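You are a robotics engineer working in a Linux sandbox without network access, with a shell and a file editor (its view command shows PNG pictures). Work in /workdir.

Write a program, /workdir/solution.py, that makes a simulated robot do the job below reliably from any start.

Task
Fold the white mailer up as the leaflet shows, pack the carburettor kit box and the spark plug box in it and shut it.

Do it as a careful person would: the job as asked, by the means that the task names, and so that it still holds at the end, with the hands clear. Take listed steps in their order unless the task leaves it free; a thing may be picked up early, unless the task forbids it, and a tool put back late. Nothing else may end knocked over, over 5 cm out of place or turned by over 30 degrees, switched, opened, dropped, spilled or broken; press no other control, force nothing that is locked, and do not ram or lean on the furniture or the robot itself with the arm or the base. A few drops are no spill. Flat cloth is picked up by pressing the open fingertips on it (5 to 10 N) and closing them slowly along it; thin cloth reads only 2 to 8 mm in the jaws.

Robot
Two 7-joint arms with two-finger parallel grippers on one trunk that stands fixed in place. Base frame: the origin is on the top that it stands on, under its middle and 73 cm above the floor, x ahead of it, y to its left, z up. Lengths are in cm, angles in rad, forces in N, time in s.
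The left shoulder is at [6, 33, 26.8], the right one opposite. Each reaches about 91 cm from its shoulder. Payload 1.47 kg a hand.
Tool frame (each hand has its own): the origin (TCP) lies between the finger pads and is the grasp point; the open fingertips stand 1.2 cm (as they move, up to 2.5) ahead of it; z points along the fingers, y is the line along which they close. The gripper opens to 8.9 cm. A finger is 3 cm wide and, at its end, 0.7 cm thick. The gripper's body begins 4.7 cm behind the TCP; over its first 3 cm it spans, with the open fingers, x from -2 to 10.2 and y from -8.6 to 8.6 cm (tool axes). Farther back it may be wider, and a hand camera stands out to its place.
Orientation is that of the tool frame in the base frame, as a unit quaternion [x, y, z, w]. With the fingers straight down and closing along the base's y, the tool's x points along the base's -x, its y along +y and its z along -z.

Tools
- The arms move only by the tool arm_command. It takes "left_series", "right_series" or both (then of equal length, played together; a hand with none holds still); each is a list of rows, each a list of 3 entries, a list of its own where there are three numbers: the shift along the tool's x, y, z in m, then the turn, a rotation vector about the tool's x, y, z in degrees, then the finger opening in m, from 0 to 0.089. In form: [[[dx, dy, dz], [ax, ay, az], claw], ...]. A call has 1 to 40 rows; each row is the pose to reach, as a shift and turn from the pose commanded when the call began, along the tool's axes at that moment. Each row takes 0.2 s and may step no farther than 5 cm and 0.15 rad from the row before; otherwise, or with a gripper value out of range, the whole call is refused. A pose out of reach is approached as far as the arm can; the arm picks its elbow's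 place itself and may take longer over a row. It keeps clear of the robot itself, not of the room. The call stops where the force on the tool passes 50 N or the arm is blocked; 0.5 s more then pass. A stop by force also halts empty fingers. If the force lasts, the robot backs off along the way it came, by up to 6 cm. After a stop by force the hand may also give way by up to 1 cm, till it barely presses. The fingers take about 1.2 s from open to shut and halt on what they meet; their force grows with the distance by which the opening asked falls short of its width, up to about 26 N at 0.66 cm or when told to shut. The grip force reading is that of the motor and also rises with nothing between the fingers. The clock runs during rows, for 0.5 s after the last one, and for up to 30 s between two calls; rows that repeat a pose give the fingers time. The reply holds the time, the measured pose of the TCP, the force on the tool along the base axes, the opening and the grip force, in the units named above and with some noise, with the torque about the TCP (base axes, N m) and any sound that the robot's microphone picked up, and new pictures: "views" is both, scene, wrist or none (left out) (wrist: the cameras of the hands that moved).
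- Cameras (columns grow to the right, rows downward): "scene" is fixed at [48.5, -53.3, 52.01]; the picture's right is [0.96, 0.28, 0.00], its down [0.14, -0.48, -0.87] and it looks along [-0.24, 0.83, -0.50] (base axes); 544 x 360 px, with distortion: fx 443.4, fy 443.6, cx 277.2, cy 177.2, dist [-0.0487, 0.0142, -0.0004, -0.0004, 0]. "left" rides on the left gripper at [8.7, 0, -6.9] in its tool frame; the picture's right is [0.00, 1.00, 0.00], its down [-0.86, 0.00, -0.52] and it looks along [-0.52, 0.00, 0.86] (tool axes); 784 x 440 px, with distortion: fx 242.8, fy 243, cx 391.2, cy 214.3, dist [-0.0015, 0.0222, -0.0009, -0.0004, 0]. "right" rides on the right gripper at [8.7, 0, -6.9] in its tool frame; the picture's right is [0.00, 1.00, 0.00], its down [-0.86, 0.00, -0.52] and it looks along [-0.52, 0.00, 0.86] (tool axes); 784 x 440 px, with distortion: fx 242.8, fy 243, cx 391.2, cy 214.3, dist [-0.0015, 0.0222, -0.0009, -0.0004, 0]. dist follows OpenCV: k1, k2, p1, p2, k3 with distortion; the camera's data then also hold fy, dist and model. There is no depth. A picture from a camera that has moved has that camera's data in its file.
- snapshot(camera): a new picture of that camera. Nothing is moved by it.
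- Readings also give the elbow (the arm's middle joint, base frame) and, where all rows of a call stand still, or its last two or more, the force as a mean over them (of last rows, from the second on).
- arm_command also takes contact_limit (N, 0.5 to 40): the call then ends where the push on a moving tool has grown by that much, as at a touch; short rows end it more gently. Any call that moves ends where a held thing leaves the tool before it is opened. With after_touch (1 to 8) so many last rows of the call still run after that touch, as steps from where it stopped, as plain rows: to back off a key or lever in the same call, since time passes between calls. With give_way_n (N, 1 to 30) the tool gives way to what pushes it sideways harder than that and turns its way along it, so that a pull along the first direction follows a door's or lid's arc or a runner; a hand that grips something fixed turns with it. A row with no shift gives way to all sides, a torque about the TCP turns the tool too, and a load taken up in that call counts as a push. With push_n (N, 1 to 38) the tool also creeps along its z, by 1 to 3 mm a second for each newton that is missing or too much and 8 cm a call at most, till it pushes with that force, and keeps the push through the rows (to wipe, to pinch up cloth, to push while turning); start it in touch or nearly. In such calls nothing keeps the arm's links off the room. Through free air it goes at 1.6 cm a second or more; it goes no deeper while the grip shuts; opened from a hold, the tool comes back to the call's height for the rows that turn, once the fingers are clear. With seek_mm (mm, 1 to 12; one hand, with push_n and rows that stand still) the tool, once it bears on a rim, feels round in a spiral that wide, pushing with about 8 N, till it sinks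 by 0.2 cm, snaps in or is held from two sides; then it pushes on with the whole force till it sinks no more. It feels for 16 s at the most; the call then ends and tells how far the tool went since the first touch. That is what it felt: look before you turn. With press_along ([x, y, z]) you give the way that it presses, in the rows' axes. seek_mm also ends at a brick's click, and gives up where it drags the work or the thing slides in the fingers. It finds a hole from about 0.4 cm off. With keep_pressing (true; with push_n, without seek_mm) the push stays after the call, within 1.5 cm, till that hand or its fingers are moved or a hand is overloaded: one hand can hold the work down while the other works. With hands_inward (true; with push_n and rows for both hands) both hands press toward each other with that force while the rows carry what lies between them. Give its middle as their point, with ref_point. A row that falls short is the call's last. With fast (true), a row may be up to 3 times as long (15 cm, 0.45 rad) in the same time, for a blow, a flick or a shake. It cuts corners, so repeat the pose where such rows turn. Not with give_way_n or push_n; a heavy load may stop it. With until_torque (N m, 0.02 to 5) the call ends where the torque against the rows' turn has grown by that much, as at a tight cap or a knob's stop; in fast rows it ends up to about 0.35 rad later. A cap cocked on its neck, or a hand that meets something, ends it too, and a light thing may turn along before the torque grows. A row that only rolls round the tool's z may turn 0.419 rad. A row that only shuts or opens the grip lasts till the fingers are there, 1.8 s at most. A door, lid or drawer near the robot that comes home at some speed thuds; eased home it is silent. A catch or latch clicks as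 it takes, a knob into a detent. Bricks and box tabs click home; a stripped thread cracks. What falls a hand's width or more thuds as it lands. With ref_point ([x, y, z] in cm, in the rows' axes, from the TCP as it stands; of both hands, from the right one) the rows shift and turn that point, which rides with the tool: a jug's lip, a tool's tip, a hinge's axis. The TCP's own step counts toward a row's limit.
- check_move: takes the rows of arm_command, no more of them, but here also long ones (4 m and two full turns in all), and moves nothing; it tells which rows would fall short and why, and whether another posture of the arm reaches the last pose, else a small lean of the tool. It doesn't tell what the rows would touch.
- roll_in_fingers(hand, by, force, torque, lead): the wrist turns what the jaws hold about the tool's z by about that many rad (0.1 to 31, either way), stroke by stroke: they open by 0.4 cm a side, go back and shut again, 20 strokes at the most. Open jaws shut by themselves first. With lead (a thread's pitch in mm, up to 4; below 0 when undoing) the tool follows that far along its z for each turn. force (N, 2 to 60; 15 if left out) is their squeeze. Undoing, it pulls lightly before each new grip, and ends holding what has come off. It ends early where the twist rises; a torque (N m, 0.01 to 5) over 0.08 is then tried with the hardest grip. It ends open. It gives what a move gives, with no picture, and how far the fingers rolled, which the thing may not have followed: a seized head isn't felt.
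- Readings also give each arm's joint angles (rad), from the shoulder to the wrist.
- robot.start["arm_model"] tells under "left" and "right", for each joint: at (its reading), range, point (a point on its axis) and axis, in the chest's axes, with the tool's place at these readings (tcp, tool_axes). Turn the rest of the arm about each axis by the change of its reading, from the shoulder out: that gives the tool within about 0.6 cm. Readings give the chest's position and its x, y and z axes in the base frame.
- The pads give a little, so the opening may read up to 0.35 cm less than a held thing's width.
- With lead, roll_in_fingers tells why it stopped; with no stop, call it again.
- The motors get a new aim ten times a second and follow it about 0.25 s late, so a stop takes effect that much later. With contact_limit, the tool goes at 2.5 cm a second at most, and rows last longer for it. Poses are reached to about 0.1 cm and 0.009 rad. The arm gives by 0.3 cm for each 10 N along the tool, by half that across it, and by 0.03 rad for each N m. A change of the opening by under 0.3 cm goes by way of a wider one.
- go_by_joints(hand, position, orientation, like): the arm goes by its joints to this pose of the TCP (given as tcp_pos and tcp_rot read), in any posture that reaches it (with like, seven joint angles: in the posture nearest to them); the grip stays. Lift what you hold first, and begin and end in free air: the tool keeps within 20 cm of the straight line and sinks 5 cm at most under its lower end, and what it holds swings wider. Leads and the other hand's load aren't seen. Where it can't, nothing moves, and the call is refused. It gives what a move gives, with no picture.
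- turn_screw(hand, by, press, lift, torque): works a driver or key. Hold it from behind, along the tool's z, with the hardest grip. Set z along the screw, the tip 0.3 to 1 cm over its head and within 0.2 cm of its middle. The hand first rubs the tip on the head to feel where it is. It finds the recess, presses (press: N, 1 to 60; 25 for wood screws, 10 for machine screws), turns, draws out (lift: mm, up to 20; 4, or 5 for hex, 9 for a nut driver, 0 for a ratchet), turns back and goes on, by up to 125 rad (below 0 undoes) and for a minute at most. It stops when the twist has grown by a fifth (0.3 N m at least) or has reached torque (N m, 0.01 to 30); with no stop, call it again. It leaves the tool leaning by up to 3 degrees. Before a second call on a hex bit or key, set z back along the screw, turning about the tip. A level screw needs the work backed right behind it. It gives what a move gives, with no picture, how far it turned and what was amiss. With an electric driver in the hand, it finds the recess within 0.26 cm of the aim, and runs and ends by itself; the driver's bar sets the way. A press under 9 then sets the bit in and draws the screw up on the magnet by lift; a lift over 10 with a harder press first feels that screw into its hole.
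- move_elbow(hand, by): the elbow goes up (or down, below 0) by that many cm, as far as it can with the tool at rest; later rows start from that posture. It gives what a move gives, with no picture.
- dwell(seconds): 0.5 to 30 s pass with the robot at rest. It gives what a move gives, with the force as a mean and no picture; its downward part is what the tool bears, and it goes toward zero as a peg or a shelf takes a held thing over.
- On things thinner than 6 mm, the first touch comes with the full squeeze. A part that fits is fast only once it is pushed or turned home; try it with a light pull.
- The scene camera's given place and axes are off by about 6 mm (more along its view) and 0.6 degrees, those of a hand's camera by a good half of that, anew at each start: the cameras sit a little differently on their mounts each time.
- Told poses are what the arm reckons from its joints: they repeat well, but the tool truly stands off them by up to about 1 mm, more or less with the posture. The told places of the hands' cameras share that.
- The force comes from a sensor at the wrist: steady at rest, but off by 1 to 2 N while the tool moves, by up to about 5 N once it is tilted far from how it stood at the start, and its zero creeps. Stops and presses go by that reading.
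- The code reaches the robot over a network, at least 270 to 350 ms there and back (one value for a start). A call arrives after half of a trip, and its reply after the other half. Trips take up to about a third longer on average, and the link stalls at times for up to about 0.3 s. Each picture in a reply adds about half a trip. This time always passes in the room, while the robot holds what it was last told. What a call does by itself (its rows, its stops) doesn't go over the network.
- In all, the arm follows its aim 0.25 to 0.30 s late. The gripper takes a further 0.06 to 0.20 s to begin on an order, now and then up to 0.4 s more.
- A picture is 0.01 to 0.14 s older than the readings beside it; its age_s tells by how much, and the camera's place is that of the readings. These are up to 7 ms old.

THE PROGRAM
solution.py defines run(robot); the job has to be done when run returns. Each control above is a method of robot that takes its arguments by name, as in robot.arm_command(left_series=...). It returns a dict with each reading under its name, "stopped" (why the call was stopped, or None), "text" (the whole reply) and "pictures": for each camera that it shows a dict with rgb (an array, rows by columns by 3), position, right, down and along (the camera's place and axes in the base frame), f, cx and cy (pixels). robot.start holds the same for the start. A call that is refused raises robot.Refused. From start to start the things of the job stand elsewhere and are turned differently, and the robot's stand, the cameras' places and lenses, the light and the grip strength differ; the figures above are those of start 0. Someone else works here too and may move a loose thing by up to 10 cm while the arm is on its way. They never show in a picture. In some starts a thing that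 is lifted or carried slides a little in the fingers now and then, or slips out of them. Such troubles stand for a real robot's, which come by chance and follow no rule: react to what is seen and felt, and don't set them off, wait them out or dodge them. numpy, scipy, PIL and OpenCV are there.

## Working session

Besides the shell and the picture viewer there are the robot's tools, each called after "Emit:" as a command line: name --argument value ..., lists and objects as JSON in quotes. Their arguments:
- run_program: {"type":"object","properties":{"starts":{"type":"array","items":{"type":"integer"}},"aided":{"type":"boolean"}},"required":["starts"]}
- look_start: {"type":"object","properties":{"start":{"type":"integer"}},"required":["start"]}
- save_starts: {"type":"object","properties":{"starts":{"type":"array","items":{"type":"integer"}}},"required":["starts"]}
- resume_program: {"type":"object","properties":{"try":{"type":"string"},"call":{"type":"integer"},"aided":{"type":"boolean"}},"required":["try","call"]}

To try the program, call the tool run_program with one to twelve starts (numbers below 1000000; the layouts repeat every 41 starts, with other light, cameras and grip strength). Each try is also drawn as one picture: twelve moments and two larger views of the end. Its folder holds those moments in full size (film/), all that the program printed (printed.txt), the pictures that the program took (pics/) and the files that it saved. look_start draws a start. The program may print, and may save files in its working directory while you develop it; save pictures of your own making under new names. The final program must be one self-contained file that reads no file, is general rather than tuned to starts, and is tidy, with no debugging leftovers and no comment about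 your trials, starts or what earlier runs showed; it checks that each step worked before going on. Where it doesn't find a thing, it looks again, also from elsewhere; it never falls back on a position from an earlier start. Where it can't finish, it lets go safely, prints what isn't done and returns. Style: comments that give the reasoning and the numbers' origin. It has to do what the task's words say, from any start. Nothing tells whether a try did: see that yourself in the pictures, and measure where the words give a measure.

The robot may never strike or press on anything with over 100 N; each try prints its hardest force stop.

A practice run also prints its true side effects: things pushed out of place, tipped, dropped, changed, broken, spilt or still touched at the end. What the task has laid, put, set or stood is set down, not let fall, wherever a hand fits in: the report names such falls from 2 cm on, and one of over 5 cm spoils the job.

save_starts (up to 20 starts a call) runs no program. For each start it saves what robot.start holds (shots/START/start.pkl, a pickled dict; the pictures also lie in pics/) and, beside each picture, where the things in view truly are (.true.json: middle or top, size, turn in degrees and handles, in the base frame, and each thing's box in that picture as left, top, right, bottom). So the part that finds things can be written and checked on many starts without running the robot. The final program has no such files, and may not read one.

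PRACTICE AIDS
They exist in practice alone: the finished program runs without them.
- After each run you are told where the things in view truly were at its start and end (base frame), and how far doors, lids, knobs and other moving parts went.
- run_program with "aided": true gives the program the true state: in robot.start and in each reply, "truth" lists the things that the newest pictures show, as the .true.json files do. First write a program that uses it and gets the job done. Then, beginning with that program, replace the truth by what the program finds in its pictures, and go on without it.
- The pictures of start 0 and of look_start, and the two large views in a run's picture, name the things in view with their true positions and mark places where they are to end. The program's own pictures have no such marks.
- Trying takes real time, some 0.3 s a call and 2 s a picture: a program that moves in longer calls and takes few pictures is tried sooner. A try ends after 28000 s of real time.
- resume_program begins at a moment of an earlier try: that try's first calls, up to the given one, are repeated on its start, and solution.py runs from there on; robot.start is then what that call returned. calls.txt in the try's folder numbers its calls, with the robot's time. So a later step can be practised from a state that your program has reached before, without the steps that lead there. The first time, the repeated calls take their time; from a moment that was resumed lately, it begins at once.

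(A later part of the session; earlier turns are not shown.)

```bash
cd /workdir; ls; ls dev src; wc -l src/*.py; cat dev/mk.py; cat dev/h.py
```

```text
dev
pics
runs
shots
solution.py
src
start0
dev:
base.py
c1.py
c2.py
c3.py
e1.py
e10.py
e11.py
e12.py
e13.py
e14.py
e2.py
e3.py
e4.py
e5.py
e6.py
e7.py
e8.py
e9.py
ed.py
exp1.py
geo.py
h.py
lay.png
lay.py
m.py
m_054.py
mk.py
mk.sh
mont.py
pr.sh
src_061
src_063
st.py
t1.py
t10.py
t11.py
t2.py
t3.py
t4.py
t5.py
t6.py
t7.py
t8.py
t9.py
tools.py
v.png
vt.py
x.py
x1.py

src:
a_head.py
b_arms.py
c_card.py
d_eyes.py
f_job.py
z_run.py
  159 src/a_head.py
  197 src/b_arms.py
  204 src/c_card.py
  182 src/d_eyes.py
  780 src/f_job.py
   35 src/z_run.py
 1557 total
# usage: mk.py FIRST LAST [run folder to resume] [norescue]
import sys,glob,pickle,base64,ast
first,last=sys.argv[1:3]; st=None; call=0
if len(sys.argv)>3 and sys.argv[3]!='-':
    S=pickle.load(open(f'/workdir/runs/{sys.argv[3]}/states.pkl','rb'))[first]; st=base64.b64encode(pickle.dumps(S)).decode(); call=S['call']; print('resume at call',call)
s=''.join(open(f).read() for f in sorted(glob.glob('/workdir/src/[a-z]_*.py')))
s+=f'FIRST={first!r}; LAST={last!r}; CALL0={call}; RESCUE=False; VERBOSE={"v" in sys.argv}; STATE={st!r}\n'+open('/workdir/dev/h.py').read()+(open('/workdir/dev/inject.py').read() if 'inject' in sys.argv else '')
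ast.parse(s); open('/workdir/solution.py','w').write(s)
# ---- dev harness
import pickle,sys,base64
NAMES={'front':'front wall','back':'back wall','lid':'lid','tuck':'tuck flap'}
for _s,_n in((1,'right'),(-1,'left')):
    for _k,_v in(('front ear','front ear'),('back ear','back ear'),('wing','lid wing'),('outer','outer wall'),('top','wall top'),('inner','inner wall')): NAMES[_k,_s]=_n+' '+_v
def short(k): return k if isinstance(k,str) else ''.join(w[0] for w in k[0].split())+'+-'[k[1]<0]
def truth(r): return {t['name'].replace('white mailer','').strip() or 'base':t for t in r.get('truth',[])}
class Spy:
    def __init__(s,robot): s.r=robot; s.start=robot.start; s.Refused=robot.Refused; s.n=CALL0; s.T={}; s.log=open('log.txt','w'); s.last=robot.start
    def __getattr__(s,name):
        def f(**k):
            fr=sys._getframe(1); chain=[]
            while fr and len(chain)<2:
                if fr.f_code.co_name not in('dtogether','both','go','together','by_joints','travel','<listcomp>','f','view','dview','dlook','look'): chain.append(f'{fr.f_code.co_name}:{fr.f_lineno}')
                fr=fr.f_back
            s.n+=1
            try: r=getattr(s.r,name)(**k)
            except s.Refused as e: s.n-=1; print('REFUSED',chain,str(e)[:100]); raise
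            s.last=r
            if name=='snapshot': s.T.update(truth(r)); return r
            hs=[h for h in SIDE if h+'_series' in k or k.get('hand')==h]
            note=[l[:150] for l in r['text'].split('\n') if 'allow a turn' not in l and not l.startswith(('left_','right_','chest','t:','truth','picture')) and l.strip()]
            line=f"{s.n} {r['t']} {' '.join(chain)} "+' '.join(f"{h[0]}{r[h+'_tcp_pos']} F{r[h+'_contact_force']} w{r[h+'_opening']} q4={r[h+'_joint angles'][3]} q7={r[h+'_joint angles'][6]} el{np.round(r[h+'_elbow']).tolist()}" for h in hs)+f' {note}'
            print(line,file=s.log,flush=True)
            if (r['stopped'] and 'as much as was asked' not in r['stopped'] and 'held thing' not in r['stopped']) or 'lean' in r['text'].replace('lean of','') or 'thud' in r['text']: print('!',s.n,chain,[x[:110] for x in note if 'allow a turn' not in x and 'so far' not in x])
            return r
        return f
DATA=[]; PEND=[]
_view,_look,_together=Job.view,Job.look,Arms.together
def dview(j,hand):
    v=_view(j,hand); R=j.arms.robot
    PEND.append(dict(hand=hand,pic={k:(cv2.imencode('.png',x)[1] if k=='rgb' else x) for k,x in v.picture.items()},reading={k:x for k,x in j.arms.reading.items() if k not in('pictures','truth')},truth=truth(R.last),err=j.errors[hand].copy(),call=R.n,where=sys._getframe(1).f_code.co_name))
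    DATA.append(PEND[-1]); return v
def report(j,tag,loose=()):
    T=j.arms.robot.T; M=j.mailer; out=f'{j.arms.robot.n} {tag} sup {M.support:.2f}'
    if 'base' in T:
        t=T['base']; d=M.R.T@(M.o-[*t['centre'][:2],0]); out+=f" at {t['centre'][:2]} {t['yaw']:.0f} err u{d[0]:.2f} v{d[1]:.2f} y{wrap(M.yaw-t['yaw']):.1f}"+(f" TILT {t['tilt']}" if t['tilt']>1 else '')
        for k,n in NAMES.items():
            if n in T and (k in loose or abs(M.folds.get(k,0)-T[n]['now'])>3): out+=f" {short(k)}={M.folds.get(k,0):.0f}/{T[n]['now']:.0f}"
    else: out+=f' at {np.round(M.o[:2],1)} {M.yaw:.0f} '+' '.join(f'{short(k)}={M.folds.get(k,0):.0f}' for k in loose)
    print(out,file=j.arms.robot.log)
    bad='base' in T and (np.abs(d[:2]).max()>.35 or abs(wrap(M.yaw-T['base']['yaw']))>1.5 or any(abs(M.folds.get(k,0)-T[NAMES[k]]['now'])>4 for k in loose if isinstance(k,str) and NAMES[k] in T))
    if VERBOSE or bad or M.support<.5 or 'LOST' in tag: print(out)
def dlook(j,*hands,loose=(),**k):
    PEND.clear(); j.arms.robot.T={}; exp=j.mailer; tag=sys._getframe(1).f_code.co_name; err=None
    try: _look(j,*hands,loose=loose,**k)
    except Failed as e: err=e
    for d in PEND: d.update(tag=tag,look=PEND[0]['call'],loose=loose,expected=(*exp.o[:2],exp.yaw,exp.folds))
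    report(j,tag+(' LOST' if err else ''),loose); T=j.arms.robot.T
    if RESCUE and 'base' in T:
        t=T['base']; G=Mailer(*t['centre'][:2],t['yaw'],{**exp.folds,**{k:T[NAMES[k]]['now'] for k in loose if NAMES[k] in T}})
        if err or not j.mailer.near(G,.4,1.6) or any(abs(G.folds.get(k,0)-j.mailer.folds.get(k,0))>3.5 for k in loose if isinstance(k,str)): print('   RESCUED'); j.mailer=G; err=None
    if err: raise err
    return j.mailer
def dtogether(a,ways,*x,**k):
    ok=_together(a,ways,*x,**k)
    if not ok and not a.reading['stopped']: print('! SHORT',a.robot.n,list(ways))
    return ok
_withdraw=Job.withdraw
def dwithdraw(j): print('  withdraw at call',j.arms.robot.n); _withdraw(j)
Job.withdraw=dwithdraw
Job.view,Job.look,Arms.together=dview,dlook,dtogether
def pack_state(j): return dict(err=j.errors,M=(*j.mailer.o[:2],j.mailer.yaw,j.mailer.folds),C={k.name:(*c.o[:2],c.yaw) for k,c in j.cartons.items()},aim={h:tuple(p) for h,p in j.arms.aim.items()},model=j.arms.robot.start['arm_model'],call=j.arms.robot.n)
def run(robot):
    if STATE: S=pickle.loads(base64.b64decode(STATE)); robot.start.setdefault('arm_model',S['model'])
    j=Job(Spy(robot)); states={}
    if STATE:
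        j.errors=S['err']; j.mailer=Mailer(*S['M']); j.arms.aim={h:Pose(*p) for h,p in S['aim'].items()}
        j.cartons={k:Carton(*S['C'][k.name],k) for k in(CARBURETTOR_KIT,SPARK_PLUG)}
    try:
        names=[s[1].__name__ for s in STAGES]
        for _,stage,loose in STAGES[names.index(FIRST):names.index(LAST)+1]:
            name=stage.__name__
            if j.mailer: states[name]=pickle.loads(pickle.dumps(pack_state(j)))
            print('==',name,j.arms.robot.n,j.arms.reading['t'],file=j.arms.robot.log)
            if not attempt(j,stage,loose): print('FAILED in',name,j.arms.robot.n); return
            if name=='survey':
                report(j,name); T=j.arms.robot.T
                for k,c in j.cartons.items():
                    if k.name in T and np.abs(c.o[:2]-T[k.name]['centre'][:2]).max()>.7: print('carton off',k.name,c.o[:2]-T[k.name]['centre'][:2])
        print('ALL DONE',j.arms.reading['t'])
    finally: pickle.dump(states,open('states.pkl','wb')); pickle.dump(DATA,open('data.pkl','wb'))
```

```bash
cd /workdir; cat src/a_head.py src/b_arms.py
```

```text
"""Fold a roll-end mailer, pack two small boxes in it and shut it.

Lengths are in cm, angles in degrees and forces in N unless a name says otherwise.
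Places on the mailer are given in its own frame: the origin lies under the middle of its
floor, u points to the front wall, v along that wall and z up.  The left hand works on the
+v side and the right hand on the -v side; `side` is +1 or -1 accordingly.
"""
import itertools
import re
from collections import namedtuple
from contextlib import suppress

import cv2
import numpy as np
from scipy.ndimage import map_coordinates
from scipy.spatial.transform import Rotation

LEFT, RIGHT = 'left', 'right'
HAND = {1: LEFT, -1: RIGHT}
SIDE = {LEFT: 1, RIGHT: -1}
X, Y, Z = np.eye(3)


class Failed(Exception):
    """A step did not work."""


def need(ok, why):
    if not ok:
        raise Failed(why)


# ---------------------------------------------------------------- geometry

Pose = namedtuple('Pose', 'p R claw')       # TCP, tool axes, finger opening; None keeps the last
WAIT = Pose(None, None, None)


def claw(opening):
    return Pose(None, None, opening)


def sin(angle):
    return np.sin(np.radians(angle))


def cos(angle):
    return np.cos(np.radians(angle))


def wrap(angle):
    return (angle + 180) % 360 - 180


def unit(v):
    return np.asarray(v, float) / np.linalg.norm(v)


def units(rows):
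    return rows / (np.linalg.norm(rows, axis=-1, keepdims=True) + 1e-9)


def dots(first, second):
    return (first * second).sum(-1)


def rot(axis, angle):
    return Rotation.from_rotvec(unit(axis) * np.radians(angle)).as_matrix()


def slope(angle):
    """The direction that rises by this angle from +u toward +z."""
    return np.array([cos(angle), 0, sin(angle)])


def steps(start, end, most):
    """Even steps of at most this size, without the start."""
    return np.linspace(start, end, int(np.ceil(abs(end - start) / most)) + 1)[1:]


def sided(side, u, v, z):
    return np.array([u, side * v, z], float)


def tool(camera, lean=0, toward=0):
    """Tool axes: fingers down, the camera on the side `camera`, the wrist leaning `toward`."""
    x = np.array([cos(camera), sin(camera), 0])
    return rot([-sin(toward), cos(toward), 0], lean) @ np.column_stack([x, np.cross(-Z, x), -Z])


def tip_ahead(opening):
    """How far the fingertips stand ahead of the TCP: they swing on 5.5 cm links, from the
    stated 1.2 cm when open to 2.5 cm."""
    return np.sqrt(5.5 ** 2 - (opening / 2 - 0.9) ** 2) - 3.0


def tip_reach(axes, direction):
    """How far the corner of the shut fingertips (3 x 1.3 cm) stands out in a direction."""
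    return 1.5 * abs(direction @ axes[:, 0]) + 0.65 * abs(direction @ axes[:, 1])


def backed(pose, distance):
    return pose._replace(p=pose.p - distance * pose.R[:, 2])


def raised(pose, height):
    return pose._replace(p=pose.p + height * Z)


class Frame:
    """A thing's place on the bench; yaw is the direction of its v axis."""

    def __init__(self, x, y, yaw):
        self.o = np.array([x, y, 0.0])
        self.yaw = yaw
        self.R = rot(Z, yaw - 90)

    def world(self, points):
        return self.o + np.asarray(points, float) @ self.R.T

    def local(self, points):
        return (np.asarray(points, float) - self.o) @ self.R

    def pose(self, tips, axes, width=0, opening=None):
        """The pose with the middle of the fingertips, `width` apart, at `tips`.  `opening` is
        what the fingers are told, where that differs from the width because they grip."""
        axes = self.R @ axes
        return Pose(self.world(tips) - axes[:, 2] * tip_ahead(width), axes,
                    width if opening is None else opening)

    def carried(self, pose, to):
        """Where a pose goes when it rides along with this frame to another."""
        return Pose(to.world(self.local(pose.p)), to.R @ self.R.T @ pose.R, pose.claw)

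    def swung(self, pose, pivot, axis, angle):
        """A pose turned about a line of this frame."""
        turn, pivot = rot(self.R @ axis, angle), self.world(pivot)
        return Pose(pivot + turn @ (pose.p - pivot), turn @ pose.R, pose.claw)

    def way_to(self, goal):
        turn = wrap(goal.yaw - self.yaw)
        count = int(max(abs(turn) / 5, np.linalg.norm(goal.o - self.o) / 2)) + 1
        return [Frame(*(self.o + (goal.o - self.o) * f)[:2], self.yaw + turn * f)
                for f in np.linspace(0, 1, count + 1)[1:]]

    def near(self, other, distance, angle):
        return np.linalg.norm(self.o - other.o) < distance and abs(wrap(self.yaw - other.yaw)) < angle


def segment_gaps(a, b, c, d):
    """Distances between the segments a-b and c-d; the arrays broadcast."""
    e, f, w = b - a, d - c, a - c
    ee, ff, ef, ew, fw = dots(e, e) + 1e-9, dots(f, f) + 1e-9, dots(e, f), dots(e, w), dots(f, w)
    s = np.clip((ef * fw - ew * ff) / (ee * ff - ef * ef + 1e-9), 0, 1)
    t = np.clip((ef * s + fw) / ff, 0, 1)
    s = np.clip((ef * t - ew) / ee, 0, 1)
    return np.linalg.norm(w + s[..., None] * e - t[..., None] * f, axis=-1)


# ---------------------------------------------------------------- the arms

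# The robot's body as capsules (end, end, radius), sized from the pictures: the pole between
# the arms with its foot and bracket, and the column under each shoulder.
POLE = [((0, 0, 0), (0, 0, 90), 1.8), ((0, 0, 0), (0, 0, 4), 4.5), ((-7, 0, 11), (5, 0, 11), 2.8)]
COLUMN = {hand: [((6, 33 * side, 0), (6, 33 * side, 27), 5.0), ((6, 33 * side, -4), (6, 33 * side, -3), 7.0)]
          for hand, side in SIDE.items()}
# Each hand waits here, high above its own side of the bench.
HOME = {hand: Pose(np.array([30.0, 36 * side, 24]), tool(0), None) for hand, side in SIDE.items()}


def hand_capsules(pose, with_camera=True):
    tip, half = tip_ahead(pose.claw), pose.claw / 2
    parts = [((0, -2.5, -7.4), (0, 2.5, -7.4), 3.1), ((0, 0, -11), (0, 0, -25), 4.8)]
    if with_camera:
        parts.append(((9.1, 0, -8.1), (6, 0, -10), 2.0))
    for s in (1, -1):
        knuckle = (0, s * (4.6 + 0.76 * half), -4.3 - 0.12 * half ** 2)
        parts += [((x, s * (half + 0.4), tip - 0.5), (x, s * (half + 0.7), tip - 4.5), 0.9) for x in (-0.8, 0.8)]
        parts += [((0, s * (half + 1), tip - 4.5), knuckle, 1.2), (knuckle, (0, s * 4, -8.5), 1.2)]
    return [(pose.p + pose.R @ a, pose.p + pose.R @ b, r) for a, b, r in parts]


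def capsule_gaps(first, second):
    a, b, r = (np.array(column, float) for column in zip(*first))
    c, d, s = (np.array(column, float) for column in zip(*second))
    return segment_gaps(a[:, None], b[:, None], c, d) - r[:, None] - s


class ArmModel:
    """The kinematics that the robot tells, to choose postures and to judge reach."""

    def __init__(self, hand, told, chest):
        self.hand, self.told, self.chest = hand, told, np.array(chest, float)
        self.limits = np.array(told['range'])

    def forward(self, angles):
        """The tool's place and axes, and a point and the direction of each joint's axis."""
        turn, shift, points, axes = np.eye(3), self.chest, [], []
        for axis, point, change in zip(self.told['axis'], self.told['point'], np.asarray(angles) - self.told['at']):
            points.append(turn @ point + shift)
            axes.append(turn @ unit(axis))
            step = rot(axis, np.degrees(change))
            turn, shift = turn @ step, turn @ (point - step @ point) + shift
        return (turn @ self.told['tcp'] + shift, turn @ np.transpose(self.told['tool_axes']),
                np.array(points), np.array(axes))

    def posture(self, pose, start=None):
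        """Joint angles (rad) for a pose, with the elbow up; None where they are not found.
        From the angles `start` the wrist turns on the short way, even past its end."""
        q = start
        if start is None:
            way = pose.p - self.chest - self.told['point'][0]
            q = np.array([np.arctan2(way[1], way[0]) * self.told['axis'][0][2], -0.2, 0, 2.0, 0, 1.3, 0])
            q[6] = max(np.linspace(-3, 3, 13), key=lambda a: np.trace(self.forward([*q[:6], a])[1].T @ pose.R))
        for count in range(60):
            p, R, points, axes = self.forward(q)
            miss = np.r_[(pose.p - p) / 30, Rotation.from_matrix(pose.R @ R.T).as_rotvec()]
            if count > 15 and np.linalg.norm(miss) < 0.003:
                return q if start is not None else np.r_[q[:6], np.radians(wrap(np.degrees(q[6])))]
            jacobian = np.vstack([np.cross(axes, p - points).T / 30, axes.T])
            inverse = jacobian.T @ np.linalg.inv(jacobian @ jacobian.T + 1e-3 * np.eye(6))
            untwist = -q * [0, 0, 0.3, 0, 0.1, 0, 0]
            step = inverse @ miss + (np.eye(7) - inverse @ jacobian) @ untwist
            q = q + step * min(1, 0.3 / (np.abs(step).max() + 1e-9))
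        return None

    def capsules(self, angles):
        p, R, points, _ = self.forward(angles)
        return [(points[1], points[2], 6.0), (points[3], points[4], 5.5), (points[4], p - 24 * R[:, 2], 5.0)]

    def ease(self, *poses):
        """The margin with which a run of poses is reached, below 0 where it is not: the least
        of the joints' distances from their ends (rad) and the gaps to the body (10 cm as 1).
        The robot keeps its links some 2 cm off its body, and its hands 3 cm off the columns."""
        other, margins, q = COLUMN[HAND[-SIDE[self.hand]]], [], None
        for pose in poses:
            q = self.posture(pose, q)
            if q is None:
                return -1.0
            margins += [(q - self.limits[:, 0]).min(), (self.limits[:, 1] - q).min(),
                        (capsule_gaps(self.capsules(q), POLE + other).min() - 2) / 10,
                        capsule_gaps(hand_capsules(pose), POLE).min() / 10,
                        (capsule_gaps(hand_capsules(pose), other + COLUMN[self.hand]).min() - 3) / 10]
        return min(margins)


class Arms:
    """Moves the hands along poses in the base frame."""

    def __init__(self, robot):
        self.robot = robot
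        self.reading = robot.start
        self.heard = ''
        self.model = {hand: ArmModel(hand, robot.start['arm_model'][hand], robot.start['chest position'])
                      for hand in SIDE}
        self.aim = {hand: self.pose(hand) for hand in SIDE}

    def pose(self, hand):
        return Pose(np.array(self.reading[hand + '_tcp_pos'], float),
                    Rotation.from_quat(self.reading[hand + '_tcp_rot']).as_matrix(), self.opening(hand))

    def opening(self, hand):
        return min(8.9, self.reading[hand + '_opening'])

    def force(self, hand):
        return np.array(self.reading[hand + '_contact_force'], float)

    def capsules(self, looking=None):
        """The whole robot as it stands, less the camera that is looking."""
        parts = list(POLE)
        for hand in SIDE:
            parts += COLUMN[hand] + self.model[hand].capsules(self.reading[hand + '_joint angles'])
            parts += hand_capsules(self.pose(hand), hand != looking)
        return parts

    def gap_between(self, poses):
        """The room between each arm's links and the other arm and hand, with the hands at these poses."""
        postures = {hand: self.model[hand].posture(pose) for hand, pose in poses.items()}
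        if any(q is None for q in postures.values()):
            return -10
        (links, hand), (other_links, other_hand) = ((self.model[name].capsules(postures[name]), hand_capsules(pose))
                                                    for name, pose in poses.items())
        return min(capsule_gaps(links, other_links + other_hand).min(), capsule_gaps(hand, other_links).min())

    def go(self, hand, *poses, step=4.0, **options):
        """Go through the poses, in rows of at most `step` cm.  False if a contact_limit ended it."""
        return self.together({hand: poses}, step, **options)

    def together(self, ways, step=4.0, **options):
        paths = {hand: self.cut(self.aim[hand], poses, step) for hand, poses in ways.items()}
        length = max(map(len, paths.values()))
        paths = {hand: path + path[-1:] * (length - len(path)) for hand, path in paths.items()}
        holding = [hand for hand, path in paths.items() if self.aim[hand].claw == path[-1].claw == 0 and self.opening(hand) > 0.15]
        for first in range(0, length, 40):
            self.reading = self.robot.arm_command(**options, **{
                hand + '_series': self.rows(hand, path[first:first + 40]) for hand, path in paths.items()})
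            self.heard += self.reading['text']
            stopped, arrived = self.reading['stopped'], not self.reading['stopped']
            for hand, path in paths.items():
                self.aim[hand] = aim = path[first:first + 40][-1]
                short = f'{hand} hand out of reach' in self.reading['text'] and np.linalg.norm(self.pose(hand).p - aim.p)
                if stopped or short > 0.2:
                    self.aim[hand] = self.pose(hand)._replace(claw=aim.claw)
                arrived &= short < 1
            if stopped and 'held thing left' in stopped:
                # A flap that slides off a pushing finger gives this stop too; then go on.
                need(all(self.opening(hand) > 0.1 for hand in holding), 'what was held slipped out of the fingers')
                row = first + int(re.search(r'row (\d+)', stopped).group(1))
                return self.together({hand: path[min(row, length) - 1:] for hand, path in paths.items()}, step, **options)
            if stopped and 'as was asked' in stopped:
                return False
            need(arrived, stopped or 'a hand cannot reach its place')
        return True

    def dwell(self, seconds):
        self.reading = self.robot.dwell(seconds=seconds)

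    @staticmethod
    def cut(start, poses, step):
        path = []
        for pose in poses:
            pose = Pose(*(old if new is None else new for old, new in zip(start, pose)))
            turn = Rotation.from_matrix(start.R.T @ pose.R).as_rotvec()
            count = int(np.ceil(max(np.linalg.norm(pose.p - start.p) / step, np.linalg.norm(turn) / 0.13, 1)))
            path += [Pose(start.p + (pose.p - start.p) * f, start.R @ Rotation.from_rotvec(turn * f).as_matrix(), pose.claw)
                     for f in np.linspace(0, 1, count + 1)[1:]]
            start = pose
        return path

    def rows(self, hand, path):
        p, R, _ = self.aim[hand]
        return [[(R.T @ (pose.p - p) / 100).tolist(), Rotation.from_matrix(R.T @ pose.R).as_rotvec(degrees=True).tolist(),
                 float(np.clip(pose.claw / 100, 0, 0.089))] for pose in path]

    def travel(self, hand, pose):
        """Go through free air by the joints.  That also undoes the twist which the elbow and
        the wrist gather over many rows.  Where the robot finds no way, go by the waiting place."""
        if not self.by_joints(hand, pose):
            need(self.by_joints(hand, HOME[hand]) and self.by_joints(hand, pose),
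                 f'the {hand} hand cannot go to {np.round(pose.p)}')
        if pose.claw not in (None, self.aim[hand].claw):
            self.go(hand, claw(pose.claw))

    def by_joints(self, hand, pose):
        q = self.model[hand].posture(pose)
        try:
            self.reading = self.robot.go_by_joints(hand=hand, position=pose.p.tolist(), like=None if q is None else q.tolist(),
                                                   orientation=Rotation.from_matrix(pose.R).as_quat().tolist())
        except self.robot.Refused:
            return False
        stopped = self.reading['stopped']
        self.aim[hand] = (self.pose(hand) if stopped else pose)._replace(claw=self.aim[hand].claw)
        need(not stopped, f'the {hand} hand met something on its way')
        return True
```

```bash
cd /workdir; cat src/c_card.py src/d_eyes.py
```

```text
# ---------------------------------------------------------------- the things' shapes

# Measured on the flat blank.  The card is 0.3 thick and folds about its middle.
CARD = 0.15                                 # half the thickness
HALF_DEPTH, HALF_WIDTH, HEIGHT = 5.15, 9.3, 6.3
LID_DEPTH, WING_HINGE, EAR_HINGE = 9.95, 8.2, 8.95

Panel = namedtuple('Panel', 'parent outline')       # the outline begins with the hinge


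def make_panels():
    def strip(near, far, half):
        return [(near, -half), (near, half), (far, half), (far, -half)]

    panels = {'floor': Panel(None, strip(-HALF_DEPTH, HALF_DEPTH, HALF_WIDTH)),
              'front': Panel('floor', strip(HALF_DEPTH, 11.45, EAR_HINGE)),
              'back': Panel('floor', strip(-HALF_DEPTH, -11.45, EAR_HINGE)),
              'lid': Panel('back', strip(-11.45, -21.4, WING_HINGE)),
              'tuck': Panel('lid', [(-21.4, -7.75), (-21.4, 7.75), (-25.2, 7.75), (-26.55, 7.15), (-27.1, 5.8),
                                    (-27.1, -5.8), (-26.55, -7.15), (-25.2, -7.75)])}
    ear = [(11.3, EAR_HINGE), (5.5, EAR_HINGE), (5.5, 13.75), (9.6, 13.75), (11.15, 11.25)]
    one_side = {'front ear': ('front', ear),
                'back ear': ('back', [(-u, v) for u, v in ear]),
                'wing': ('lid', [(-20.8, WING_HINGE), (-11.7, WING_HINGE), (-12.15, 10.05), (-13.55, 12),
                                 (-16.05, 13.6), (-18.9, 13.6)]),
                'outer': ('floor', [(u, v) for v, u in strip(HALF_WIDTH, 15.6, 5.27)]),
                'top': ('outer', [(u, v) for v, u in strip(15.6, 16.25, 4.9)]),
                'inner': ('top', [(u, v) for v, u in strip(16.25, 22.45, 4.77)])}
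    for side in HAND:
        for name, (parent, outline) in one_side.items():
            panels[name, side] = Panel(parent if parent in panels else (parent, side), [(u, side * v) for u, v in outline])
    return {name: Panel(parent, np.array([(u, v, CARD) for u, v in outline])) for name, (parent, outline) in panels.items()}


PANELS = make_panels()


def inward_normals(outline):
    normals = np.cross(Z, np.roll(outline, -1, 0) - outline)
    normals /= np.linalg.norm(normals, axis=1)[:, None]
    return normals * np.sign((outline.mean(0) - outline[0]) @ normals[0])


def folded(folds):
    """Each panel's turn and shift in the mailer's frame, for fold angles by panel name."""
    placed = {'floor': (np.eye(3), np.zeros(3))}
    for name, (parent, outline) in list(PANELS.items())[1:]:
        turn, shift = placed[parent]
        if folds.get(name):
            bend = rot(np.cross(inward_normals(outline)[0], Z), folds[name])
            turn, shift = turn @ bend, turn @ (outline[0] - bend @ outline[0]) + shift
        placed[name] = turn, shift
    return tuple(np.array(column) for column in zip(*placed.values()))


def make_edges():
    """Points every 0.4 cm on the flat blank's cut edges and creases: the panel's number, the
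    place, the direction into the panel, and for a crease the number of the panel beyond."""
    names, rows = list(PANELS), []
    hinges = np.array([panel.outline[:2] for panel in list(PANELS.values())[1:]])
    for number, (parent, outline) in enumerate(PANELS.values()):
        for corner, (a, b, inward) in enumerate(zip(outline, np.roll(outline, -1, 0), inward_normals(outline))):
            count = int(np.linalg.norm(b - a) / 0.4)
            for point in a + (b - a) * (np.arange(count)[:, None] + 0.5) / count:
                if parent and corner == 0:
                    rows.append((number, point, inward, names.index(parent)))
                elif segment_gaps(point, point, hinges[:, 0], hinges[:, 1]).min() > 0.1:
                    in_notch = point[0] > 11.4 and abs(point[1]) < 1.1
                    rows += [] if in_notch else [(number, point, inward, -1)]
    return tuple(np.array(column) for column in zip(*rows))


EDGE_PANEL, EDGE_POINT, EDGE_INWARD, EDGE_BEYOND = make_edges()


def turned(turns, vectors):
    return np.einsum('nij,nj->ni', turns, vectors)


class Mailer(Frame):
    """Where the mailer is and how it is folded.  `support` is the share of its edges that a
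    picture showed where they should be."""

    def __init__(self, x, y, yaw, folds):
        super().__init__(x, y, yaw)
        self.folds, self.support = dict(folds), 0.0

    def at(self, frame, folds=()):
        return Mailer(*frame.o[:2], frame.yaw, {**self.folds, **dict(folds)})

    def changed(self, change, loose=()):
        return self.at(Frame(*self.o[:2] + change[:2], self.yaw + change[2]),
                       {name: self.folds.get(name, 0) + by for name, by in zip(loose, change[3:])})

    def panel(self, name):
        """The turn and shift that take a panel from the flat blank to its place in this frame."""
        turns, shifts = folded(self.folds)
        number = list(PANELS).index(name)
        return turns[number], shifts[number]

    def point_on(self, name, flat_point):
        turn, shift = self.panel(name)
        return turn @ flat_point + shift

    def pinch(self, name, flat_tips, flat_axes, opening=0):
        """The pose that has a panel between the fingers; the grip is given on the flat blank."""
        return self.pose(self.point_on(name, flat_tips), self.panel(name)[0] @ flat_axes, max(opening, 2 * CARD), opening)

    def riding(self, name, pose, to):
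        """Where a hand that holds a panel goes when the mailer is moved and folded as `to`."""
        (turn, shift), (new_turn, new_shift) = self.panel(name), to.panel(name)
        change = new_turn @ turn.T
        return Pose(to.world(change @ (self.local(pose.p) - shift) + new_shift), to.R @ change @ self.R.T @ pose.R, pose.claw)

    def bent(self, folds):
        return self.at(self, folds)

    def edges(self):
        turns, shifts = folded(self.folds)
        return turned(turns[EDGE_PANEL], EDGE_POINT) + shifts[EDGE_PANEL]

    def edges_seen_from(self, eye):
        """The edges that show: their numbers, the offset from the card's middle to the line
        that is seen, the direction across that line toward the card, and whether the card
        ends there (else it is a ridge between two faces)."""
        turns, shifts = folded(self.folds)
        points = self.edges()
        inward, normal = turned(turns[EDGE_PANEL], EDGE_INWARD), turns[EDGE_PANEL][:, :, 2]
        beyond = turned(turns[EDGE_BEYOND], -EDGE_INWARD)
        ray = units(self.local(eye) - points)
        across = units(np.cross(ray, np.cross(normal, inward)))
        across *= np.sign(dots(across, inward))[:, None]

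        crease = EDGE_BEYOND >= 0
        rim = crease & (dots(across, beyond) > 0)
        face = np.where(crease[:, None], units(inward + beyond), normal)
        offset = CARD * np.where(rim[:, None], -across, face * np.sign(dots(face, ray))[:, None])
        shows = np.where(crease, dots(inward, beyond) > -cos(30), dots(across, inward) > 0.15)
        shows &= ~self.hides(points + offset, ray)
        return np.flatnonzero(shows), offset[shows], across[shows], (~crease | rim)[shows]

    def hides(self, points, rays):
        """Whether a panel lies on the rays from these points (in the mailer's frame)."""
        hidden = np.zeros(len(points), bool)
        for turn, shift, panel in zip(*folded(self.folds), PANELS.values()):
            start, way = (points - shift) @ turn, rays @ turn
            run = (CARD - start[:, 2]) / (way[:, 2] + 1e-9)
            normals = inward_normals(panel.outline)
            inside = ((start + run[:, None] * way) @ normals.T - dots(panel.outline, normals)).min(1)
            hidden |= (run > 0.2) & (inside > -0.1)
        return hidden

    @staticmethod
    def tint(view):
        """The card is hardly ever as warm in colour as the bench, and mostly brighter."""
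        return -view.warmth / 0.4 + 0.3 * view.light


# The two things to pack, as measured: length, width and height, and which way their colour
# differs from the bench's.
Kind = namedtuple('Kind', 'name size warm')
CARBURETTOR_KIT = Kind('carburettor kit box', (8.0, 4.8, 1.8), 1)
SPARK_PLUG = Kind('spark plug box', (8.2, 2.4, 2.1), -1)


class Carton(Frame):
    """A small box lying flat, with its length along u."""

    def __init__(self, x, y, yaw, kind, lift=0.0):
        super().__init__(x, y, yaw)
        self.kind, self.lift, self.support = kind, lift, 0.0
        self.length, self.width, self.height = kind.size
        along = np.linspace(-0.9, 0.9, 12)[:, None]
        self.faces = np.repeat([(a * first, b * second) for first, second in ((Y, Z), (X, Z), (X, Y))
                                for a in (1, -1) for b in (1, -1)], len(along), 0)
        self.way = np.cross(self.faces[:, 0], self.faces[:, 1])
        self.unit_points = self.faces.sum(1) + self.way * np.tile(along, (12, 1))

    def at(self, frame):
        return Carton(*frame.o[:2], frame.yaw, self.kind, self.lift)

    def changed(self, change, loose=()):
        return self.at(Frame(*self.o[:2] + change[:2], self.yaw + change[2]))

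    def edges(self):
        return (self.unit_points + Z) * self.kind.size / 2 + self.lift * Z

    def edges_seen_from(self, eye):
        ray = units(self.local(eye) - self.edges())
        shows = np.flatnonzero(np.maximum(dots(ray, self.faces[:, 0]), dots(ray, self.faces[:, 1])) > 0)
        across = units(np.cross(ray, self.way))
        across *= -np.sign(dots(across, self.faces.sum(1)))[:, None]
        ends = dots(ray, self.faces[:, 0]) * dots(ray, self.faces[:, 1]) < 0
        return shows, np.zeros((len(shows), 3)), across[shows], ends[shows]

    def gaps(self, points):
        """How far points on the bench are from its footprint."""
        outside = np.abs(self.local(points)[:, :2]) - np.array(self.kind.size[:2]) / 2
        return np.linalg.norm(np.maximum(outside, 0), axis=1)

    def tint(self, view):
        return self.kind.warm * view.warmth / 0.6


# ---------------------------------------------------------------- seeing

class View:
    """A hand camera's picture.  `error` is how the camera truly sits off its told place:
    a shift (cm) and a turn (degrees) along its own axes."""

    def __init__(self, hand, picture, robot_parts, error):
        self.hand, self.picture, self.error = hand, picture, error
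        self.parts = [np.array(column, float) for column in zip(*robot_parts)]
        self.told_axes = np.column_stack([picture['right'], picture['down'], picture['along']])
        # Logarithms make an edge as strong in the shade as in the light.
        colour = np.log(picture['rgb'].astype(np.float32) + 8)
        self.light = cv2.GaussianBlur(colour.mean(2), (0, 0), 0.7)
        self.warmth = cv2.GaussianBlur(colour[:, :, 0] - colour[:, :, 2], (0, 0), 0.9)
        self.bench_warmth = np.median(np.r_[self.warmth[self.warmth > 0.3], 0.7])

    @property
    def eye(self):
        return self.picture['position'] + self.told_axes @ self.error[:3]

    def project(self, points, error=None):
        error = self.error if error is None else error
        seen = ((points - self.picture['position']) @ self.told_axes - error[:3]) \
            @ Rotation.from_rotvec(error[3:], degrees=True).as_matrix()
        depth = np.maximum(seen[..., 2], 0.1)
        x, y = np.clip(seen[..., 0] / depth, -2, 2), np.clip(seen[..., 1] / depth, -2, 2)
        k1, k2, p1, p2, k3 = self.picture['dist']
        r2 = x * x + y * y
        bulge = 1 + r2 * (k1 + r2 * (k2 + r2 * k3))
        return np.stack([self.picture['cx'] + self.picture['f'] * (x * bulge + 2 * p1 * x * y + p2 * (r2 + 2 * x * x)),
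                         self.picture['cy'] + self.picture['fy'] * (y * bulge + 2 * p2 * x * y + p1 * (r2 + 2 * y * y))], -1)

    def point_at(self, pixel, height):
        """Roughly where a pixel's ray comes down to a height."""
        x, y = (np.array(pixel) - [self.picture['cx'], self.picture['cy']]) / self.picture['f']
        ray = self.told_axes @ [*np.array([x, y]) / (1 + self.picture['dist'][1] * (x * x + y * y) ** 2 * 0.8), 1]
        return self.eye + ray * (height - self.eye[2]) / min(ray[2], -0.01)

    def inside(self, pixels):
        return ((pixels > 3) & (pixels < np.array(self.light.shape[::-1]) - 4)).all(-1)

    def sees(self, points):
        """Whether the points are in the picture with no part of the robot before them."""
        a, b, radius = self.parts
        return self.inside(self.project(points)) & (segment_gaps(points[:, None], self.eye, a, b) > radius).all(1)

    @staticmethod
    def sample(image, pixels):
        return map_coordinates(image, [pixels[..., 1], pixels[..., 0]], order=1, mode='nearest')


def search_places(views, thing, reach, turn, pitch):
    """The three likeliest places on a grid within `reach` cm and `turn` degrees: there, pairs
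    of points astride the thing's outline differ most in the thing's own tint."""
    shifts = np.arange(-reach, reach + 0.01, pitch)
    shifts = np.stack(np.meshgrid(shifts, shifts, [0.0]), -1).reshape(-1, 1, 3)
    turn_pitch = np.degrees(pitch / np.linalg.norm(thing.edges()[:, :2], axis=1).max()) * 1.3
    yaws = thing.yaw + np.linspace(-turn, turn, 2 * int(np.ceil(turn / turn_pitch)) + 1)
    scores = np.zeros((len(yaws), len(shifts)))
    for view in views:
        tint = thing.tint(view)
        for row, yaw in enumerate(yaws):
            turned_thing = thing.changed([0, 0, yaw - thing.yaw])
            numbers, offset, across, ends = turned_thing.edges_seen_from(view.eye)
            keep = np.flatnonzero(ends)[::int(3 * pitch) + 1]
            points = (thing.edges()[numbers] + offset)[keep]
            inner, outer = (view.project(turned_thing.world(points + s * pitch * across[keep]) + shifts) for s in (0.8, -0.8))
            step = np.clip(view.sample(tint, inner) - view.sample(tint, outer), -0.5, 1)
            scores[row] += (step * view.inside(inner) * view.inside(outer)).sum(1)
    found = []
    for index in np.argsort(-scores, axis=None)[:200]:
        row, column = np.unravel_index(index, scores.shape)
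        place = thing.changed([*shifts[column, 0, :2], yaws[row] - thing.yaw])
        if len(found) < 3 and not any(place.near(other, 2.1 * pitch, 2.1 * turn_pitch) for other in found):
            found.append(place)
    return found


def match_edges(view, thing, window):
    """Look across each edge that should show, `window` cm either way, for its line in the
    picture.  Gives the edges, the lines' normals (cm per px), the misses (cm) and weights."""
    numbers, offset, across, ends = thing.edges_seen_from(view.eye)
    points = thing.world(thing.edges()[numbers] + offset)
    keep = view.sees(points)
    numbers, offset, across, ends, points = (column[keep] for column in (numbers, offset, across @ thing.R.T, ends, points))
    pixels = view.project(points)
    along = units(view.project(points + 0.1 * np.cross(across, units(points - view.eye))) - pixels)
    normal = (view.project(points + 0.1 * across) - pixels) / 0.1
    normal -= along * dots(normal, along)[:, None]
    scale = np.linalg.norm(normal, axis=1)[:, None] + 1e-9
    normal /= scale

    span = np.maximum(window * scale, 2.5)
    grid = np.linspace(-1, 1, 21)
    line = pixels[:, None] + (span * grid)[..., None] * normal[:, None]
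    half = (np.maximum(1.0, span / 12) * normal)[:, None]
    light, warmth = (np.mean([view.sample(image, line + half + k * along[:, None])
                              - view.sample(image, line - half + k * along[:, None]) for k in (-2, 0, 2)], 0)
                     for image in (view.light, view.warmth))
    if isinstance(thing, Mailer):
        # The card's brown cut face lies beside its edge: prefer the step toward white.
        light, warmth = np.where(ends[:, None], [np.maximum(light, -0.5 * light), np.minimum(warmth, 0)], [light, 0 * warmth])
    strength = np.hypot(light, 1.5 * warmth)
    peaks = (strength[:, 1:-1] >= strength[:, :-2]) & (strength[:, 1:-1] >= strength[:, 2:])
    merit = peaks * strength[:, 1:-1] / (strength[:, 1:-1] + 0.1) * np.exp(-grid[1:-1] ** 2 / 2)
    best, row = merit.argmax(1) + 1, np.arange(len(points))
    before, top, after = (strength[row, best + k] for k in (-1, 0, 1))
    peak = grid[best] + 0.05 * np.clip((after - before) / (2 * top - before - after + 1e-9), -1, 1)
    weight = merit.any(1) * top ** 2 / (top ** 2 + 0.07 ** 2)
    return numbers, offset, normal / scale, peak * (span / scale)[:, 0], weight


def refine(views, thing, loose=(), calibrate=False, widest=1.0):
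    """Fit the place and the `loose` folds to the pictures' edges, in ever narrower windows.
    With `calibrate` the cameras' errors are fitted too, in place."""
    errors = {view.hand: view.error for view in views} if calibrate else {}
    own = 3 + len(loose)
    # The cameras' errors are expected to be about 0.4 cm and 0.4 degrees, as told.
    spread = np.r_[1, 1, 5, [8] * len(loose), [0.4] * 6 * len(errors)]
    for window in np.geomspace(widest, 0.15, 8):
        shapes = [thing] + [thing.changed(change, loose) for change in 0.1 * np.eye(own)]
        shapes = [(shape, shape.edges()) for shape in shapes]
        jacobian, misses, weights = [], [], []
        for view in views:
            numbers, offset, normal, miss, weight = match_edges(view, thing, window)
            points = [shape.world(edges[numbers] + offset) for shape, edges in shapes]
            moved = [view.project(p) for p in points[1:]]
            moved += [view.project(points[0], view.error + change * (hand == view.hand))
                      for hand in errors for change in 0.1 * np.eye(6)]
            jacobian.append(dots(np.array(moved) - view.project(points[0]), normal).T / 0.1)
            misses.append(miss)
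            weights.append(weight)
        jacobian, misses, weights = map(np.concatenate, (jacobian, misses, weights))
        change, so_far = np.zeros(len(spread)), np.concatenate([np.zeros(own), *errors.values()])
        for _ in range(5):
            # Neighbouring points share their errors, so each counts as if good to 0.3 cm only.
            trust = weights / (1 + ((misses - jacobian @ change) / (0.35 * window)) ** 2) / 0.3 ** 2
            change = np.linalg.solve((jacobian.T * trust) @ jacobian + np.diag(spread ** -2.0),
                                     jacobian.T @ (trust * misses) - so_far / spread ** 2)
        thing = thing.changed(change[:own], loose)
        for error, by in zip(errors.values(), change[own:].reshape(-1, 6)):
            error += by
    thing.support = (weights * (np.abs(misses - jacobian @ change) < 0.12)).sum() / max(len(weights), 60)
    return thing


def coloured(view, kind):
    """The pixels that have a carton's colour: far yellower than the bench, or blue."""
    if kind.warm < 0:
        return view.warmth < -0.5
    return view.warmth > view.bench_warmth + 0.55


def carton_guesses(view, kind):
    """Places about each patch of a carton's colour.  Where its top glares, a patch is one side only."""
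    mask = cv2.morphologyEx(np.uint8(coloured(view, kind)), cv2.MORPH_CLOSE, np.ones((5, 5)))
    _, _, stats, middles = cv2.connectedComponentsWithStats(mask)
    for area, middle in zip(stats[1:, cv2.CC_STAT_AREA], middles[1:]):
        place = view.point_at(middle, 1.4)
        # The area that its top would cover, seen squarely from this far along the view.
        depth = (place - view.eye) @ view.picture['along']
        share = area / (kind.size[0] * kind.size[1] * (view.picture['f'] / depth) ** 2)
        if 0.12 < share < 4 and -8 < place[0] < 55 and abs(place[1]) < 78:
            yield from search_places([view], Carton(*place[:2], 0, kind), 4.4, 90, 0.4)


def find_carton(views, kind, expected=None):
    """The best fit of a carton, or None."""
    found = []
    for view in views:
        mask = np.float32(coloured(view, kind))
        for guess in itertools.chain([expected] if expected else [], carton_guesses(view, kind)):
            carton = refine([view], guess, widest=0.6)
            corners = carton.edges()[carton.unit_points[:, 2] == 1]
            top, around = carton.world(corners * [0.8, 0.7, 1]), carton.world(corners * [1.5, 2.5, 1])
            inner, outer = (view.sample(mask, view.project(points)).mean() for points in (top, around))
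            # A blue tray or shirt is as blue around such a place as on it.
            if carton.support > 0.6 - 0.25 * inner and outer < 0.35 and view.sees(top).mean() > 0.7:
                found.append((carton.support + 0.2 * inner - 0.006 * np.linalg.norm(carton.o - view.eye), carton))
                if guess is expected and carton.support > 0.8:
                    return carton
    return max(found, key=lambda entry: entry[0])[1] if found else None
```

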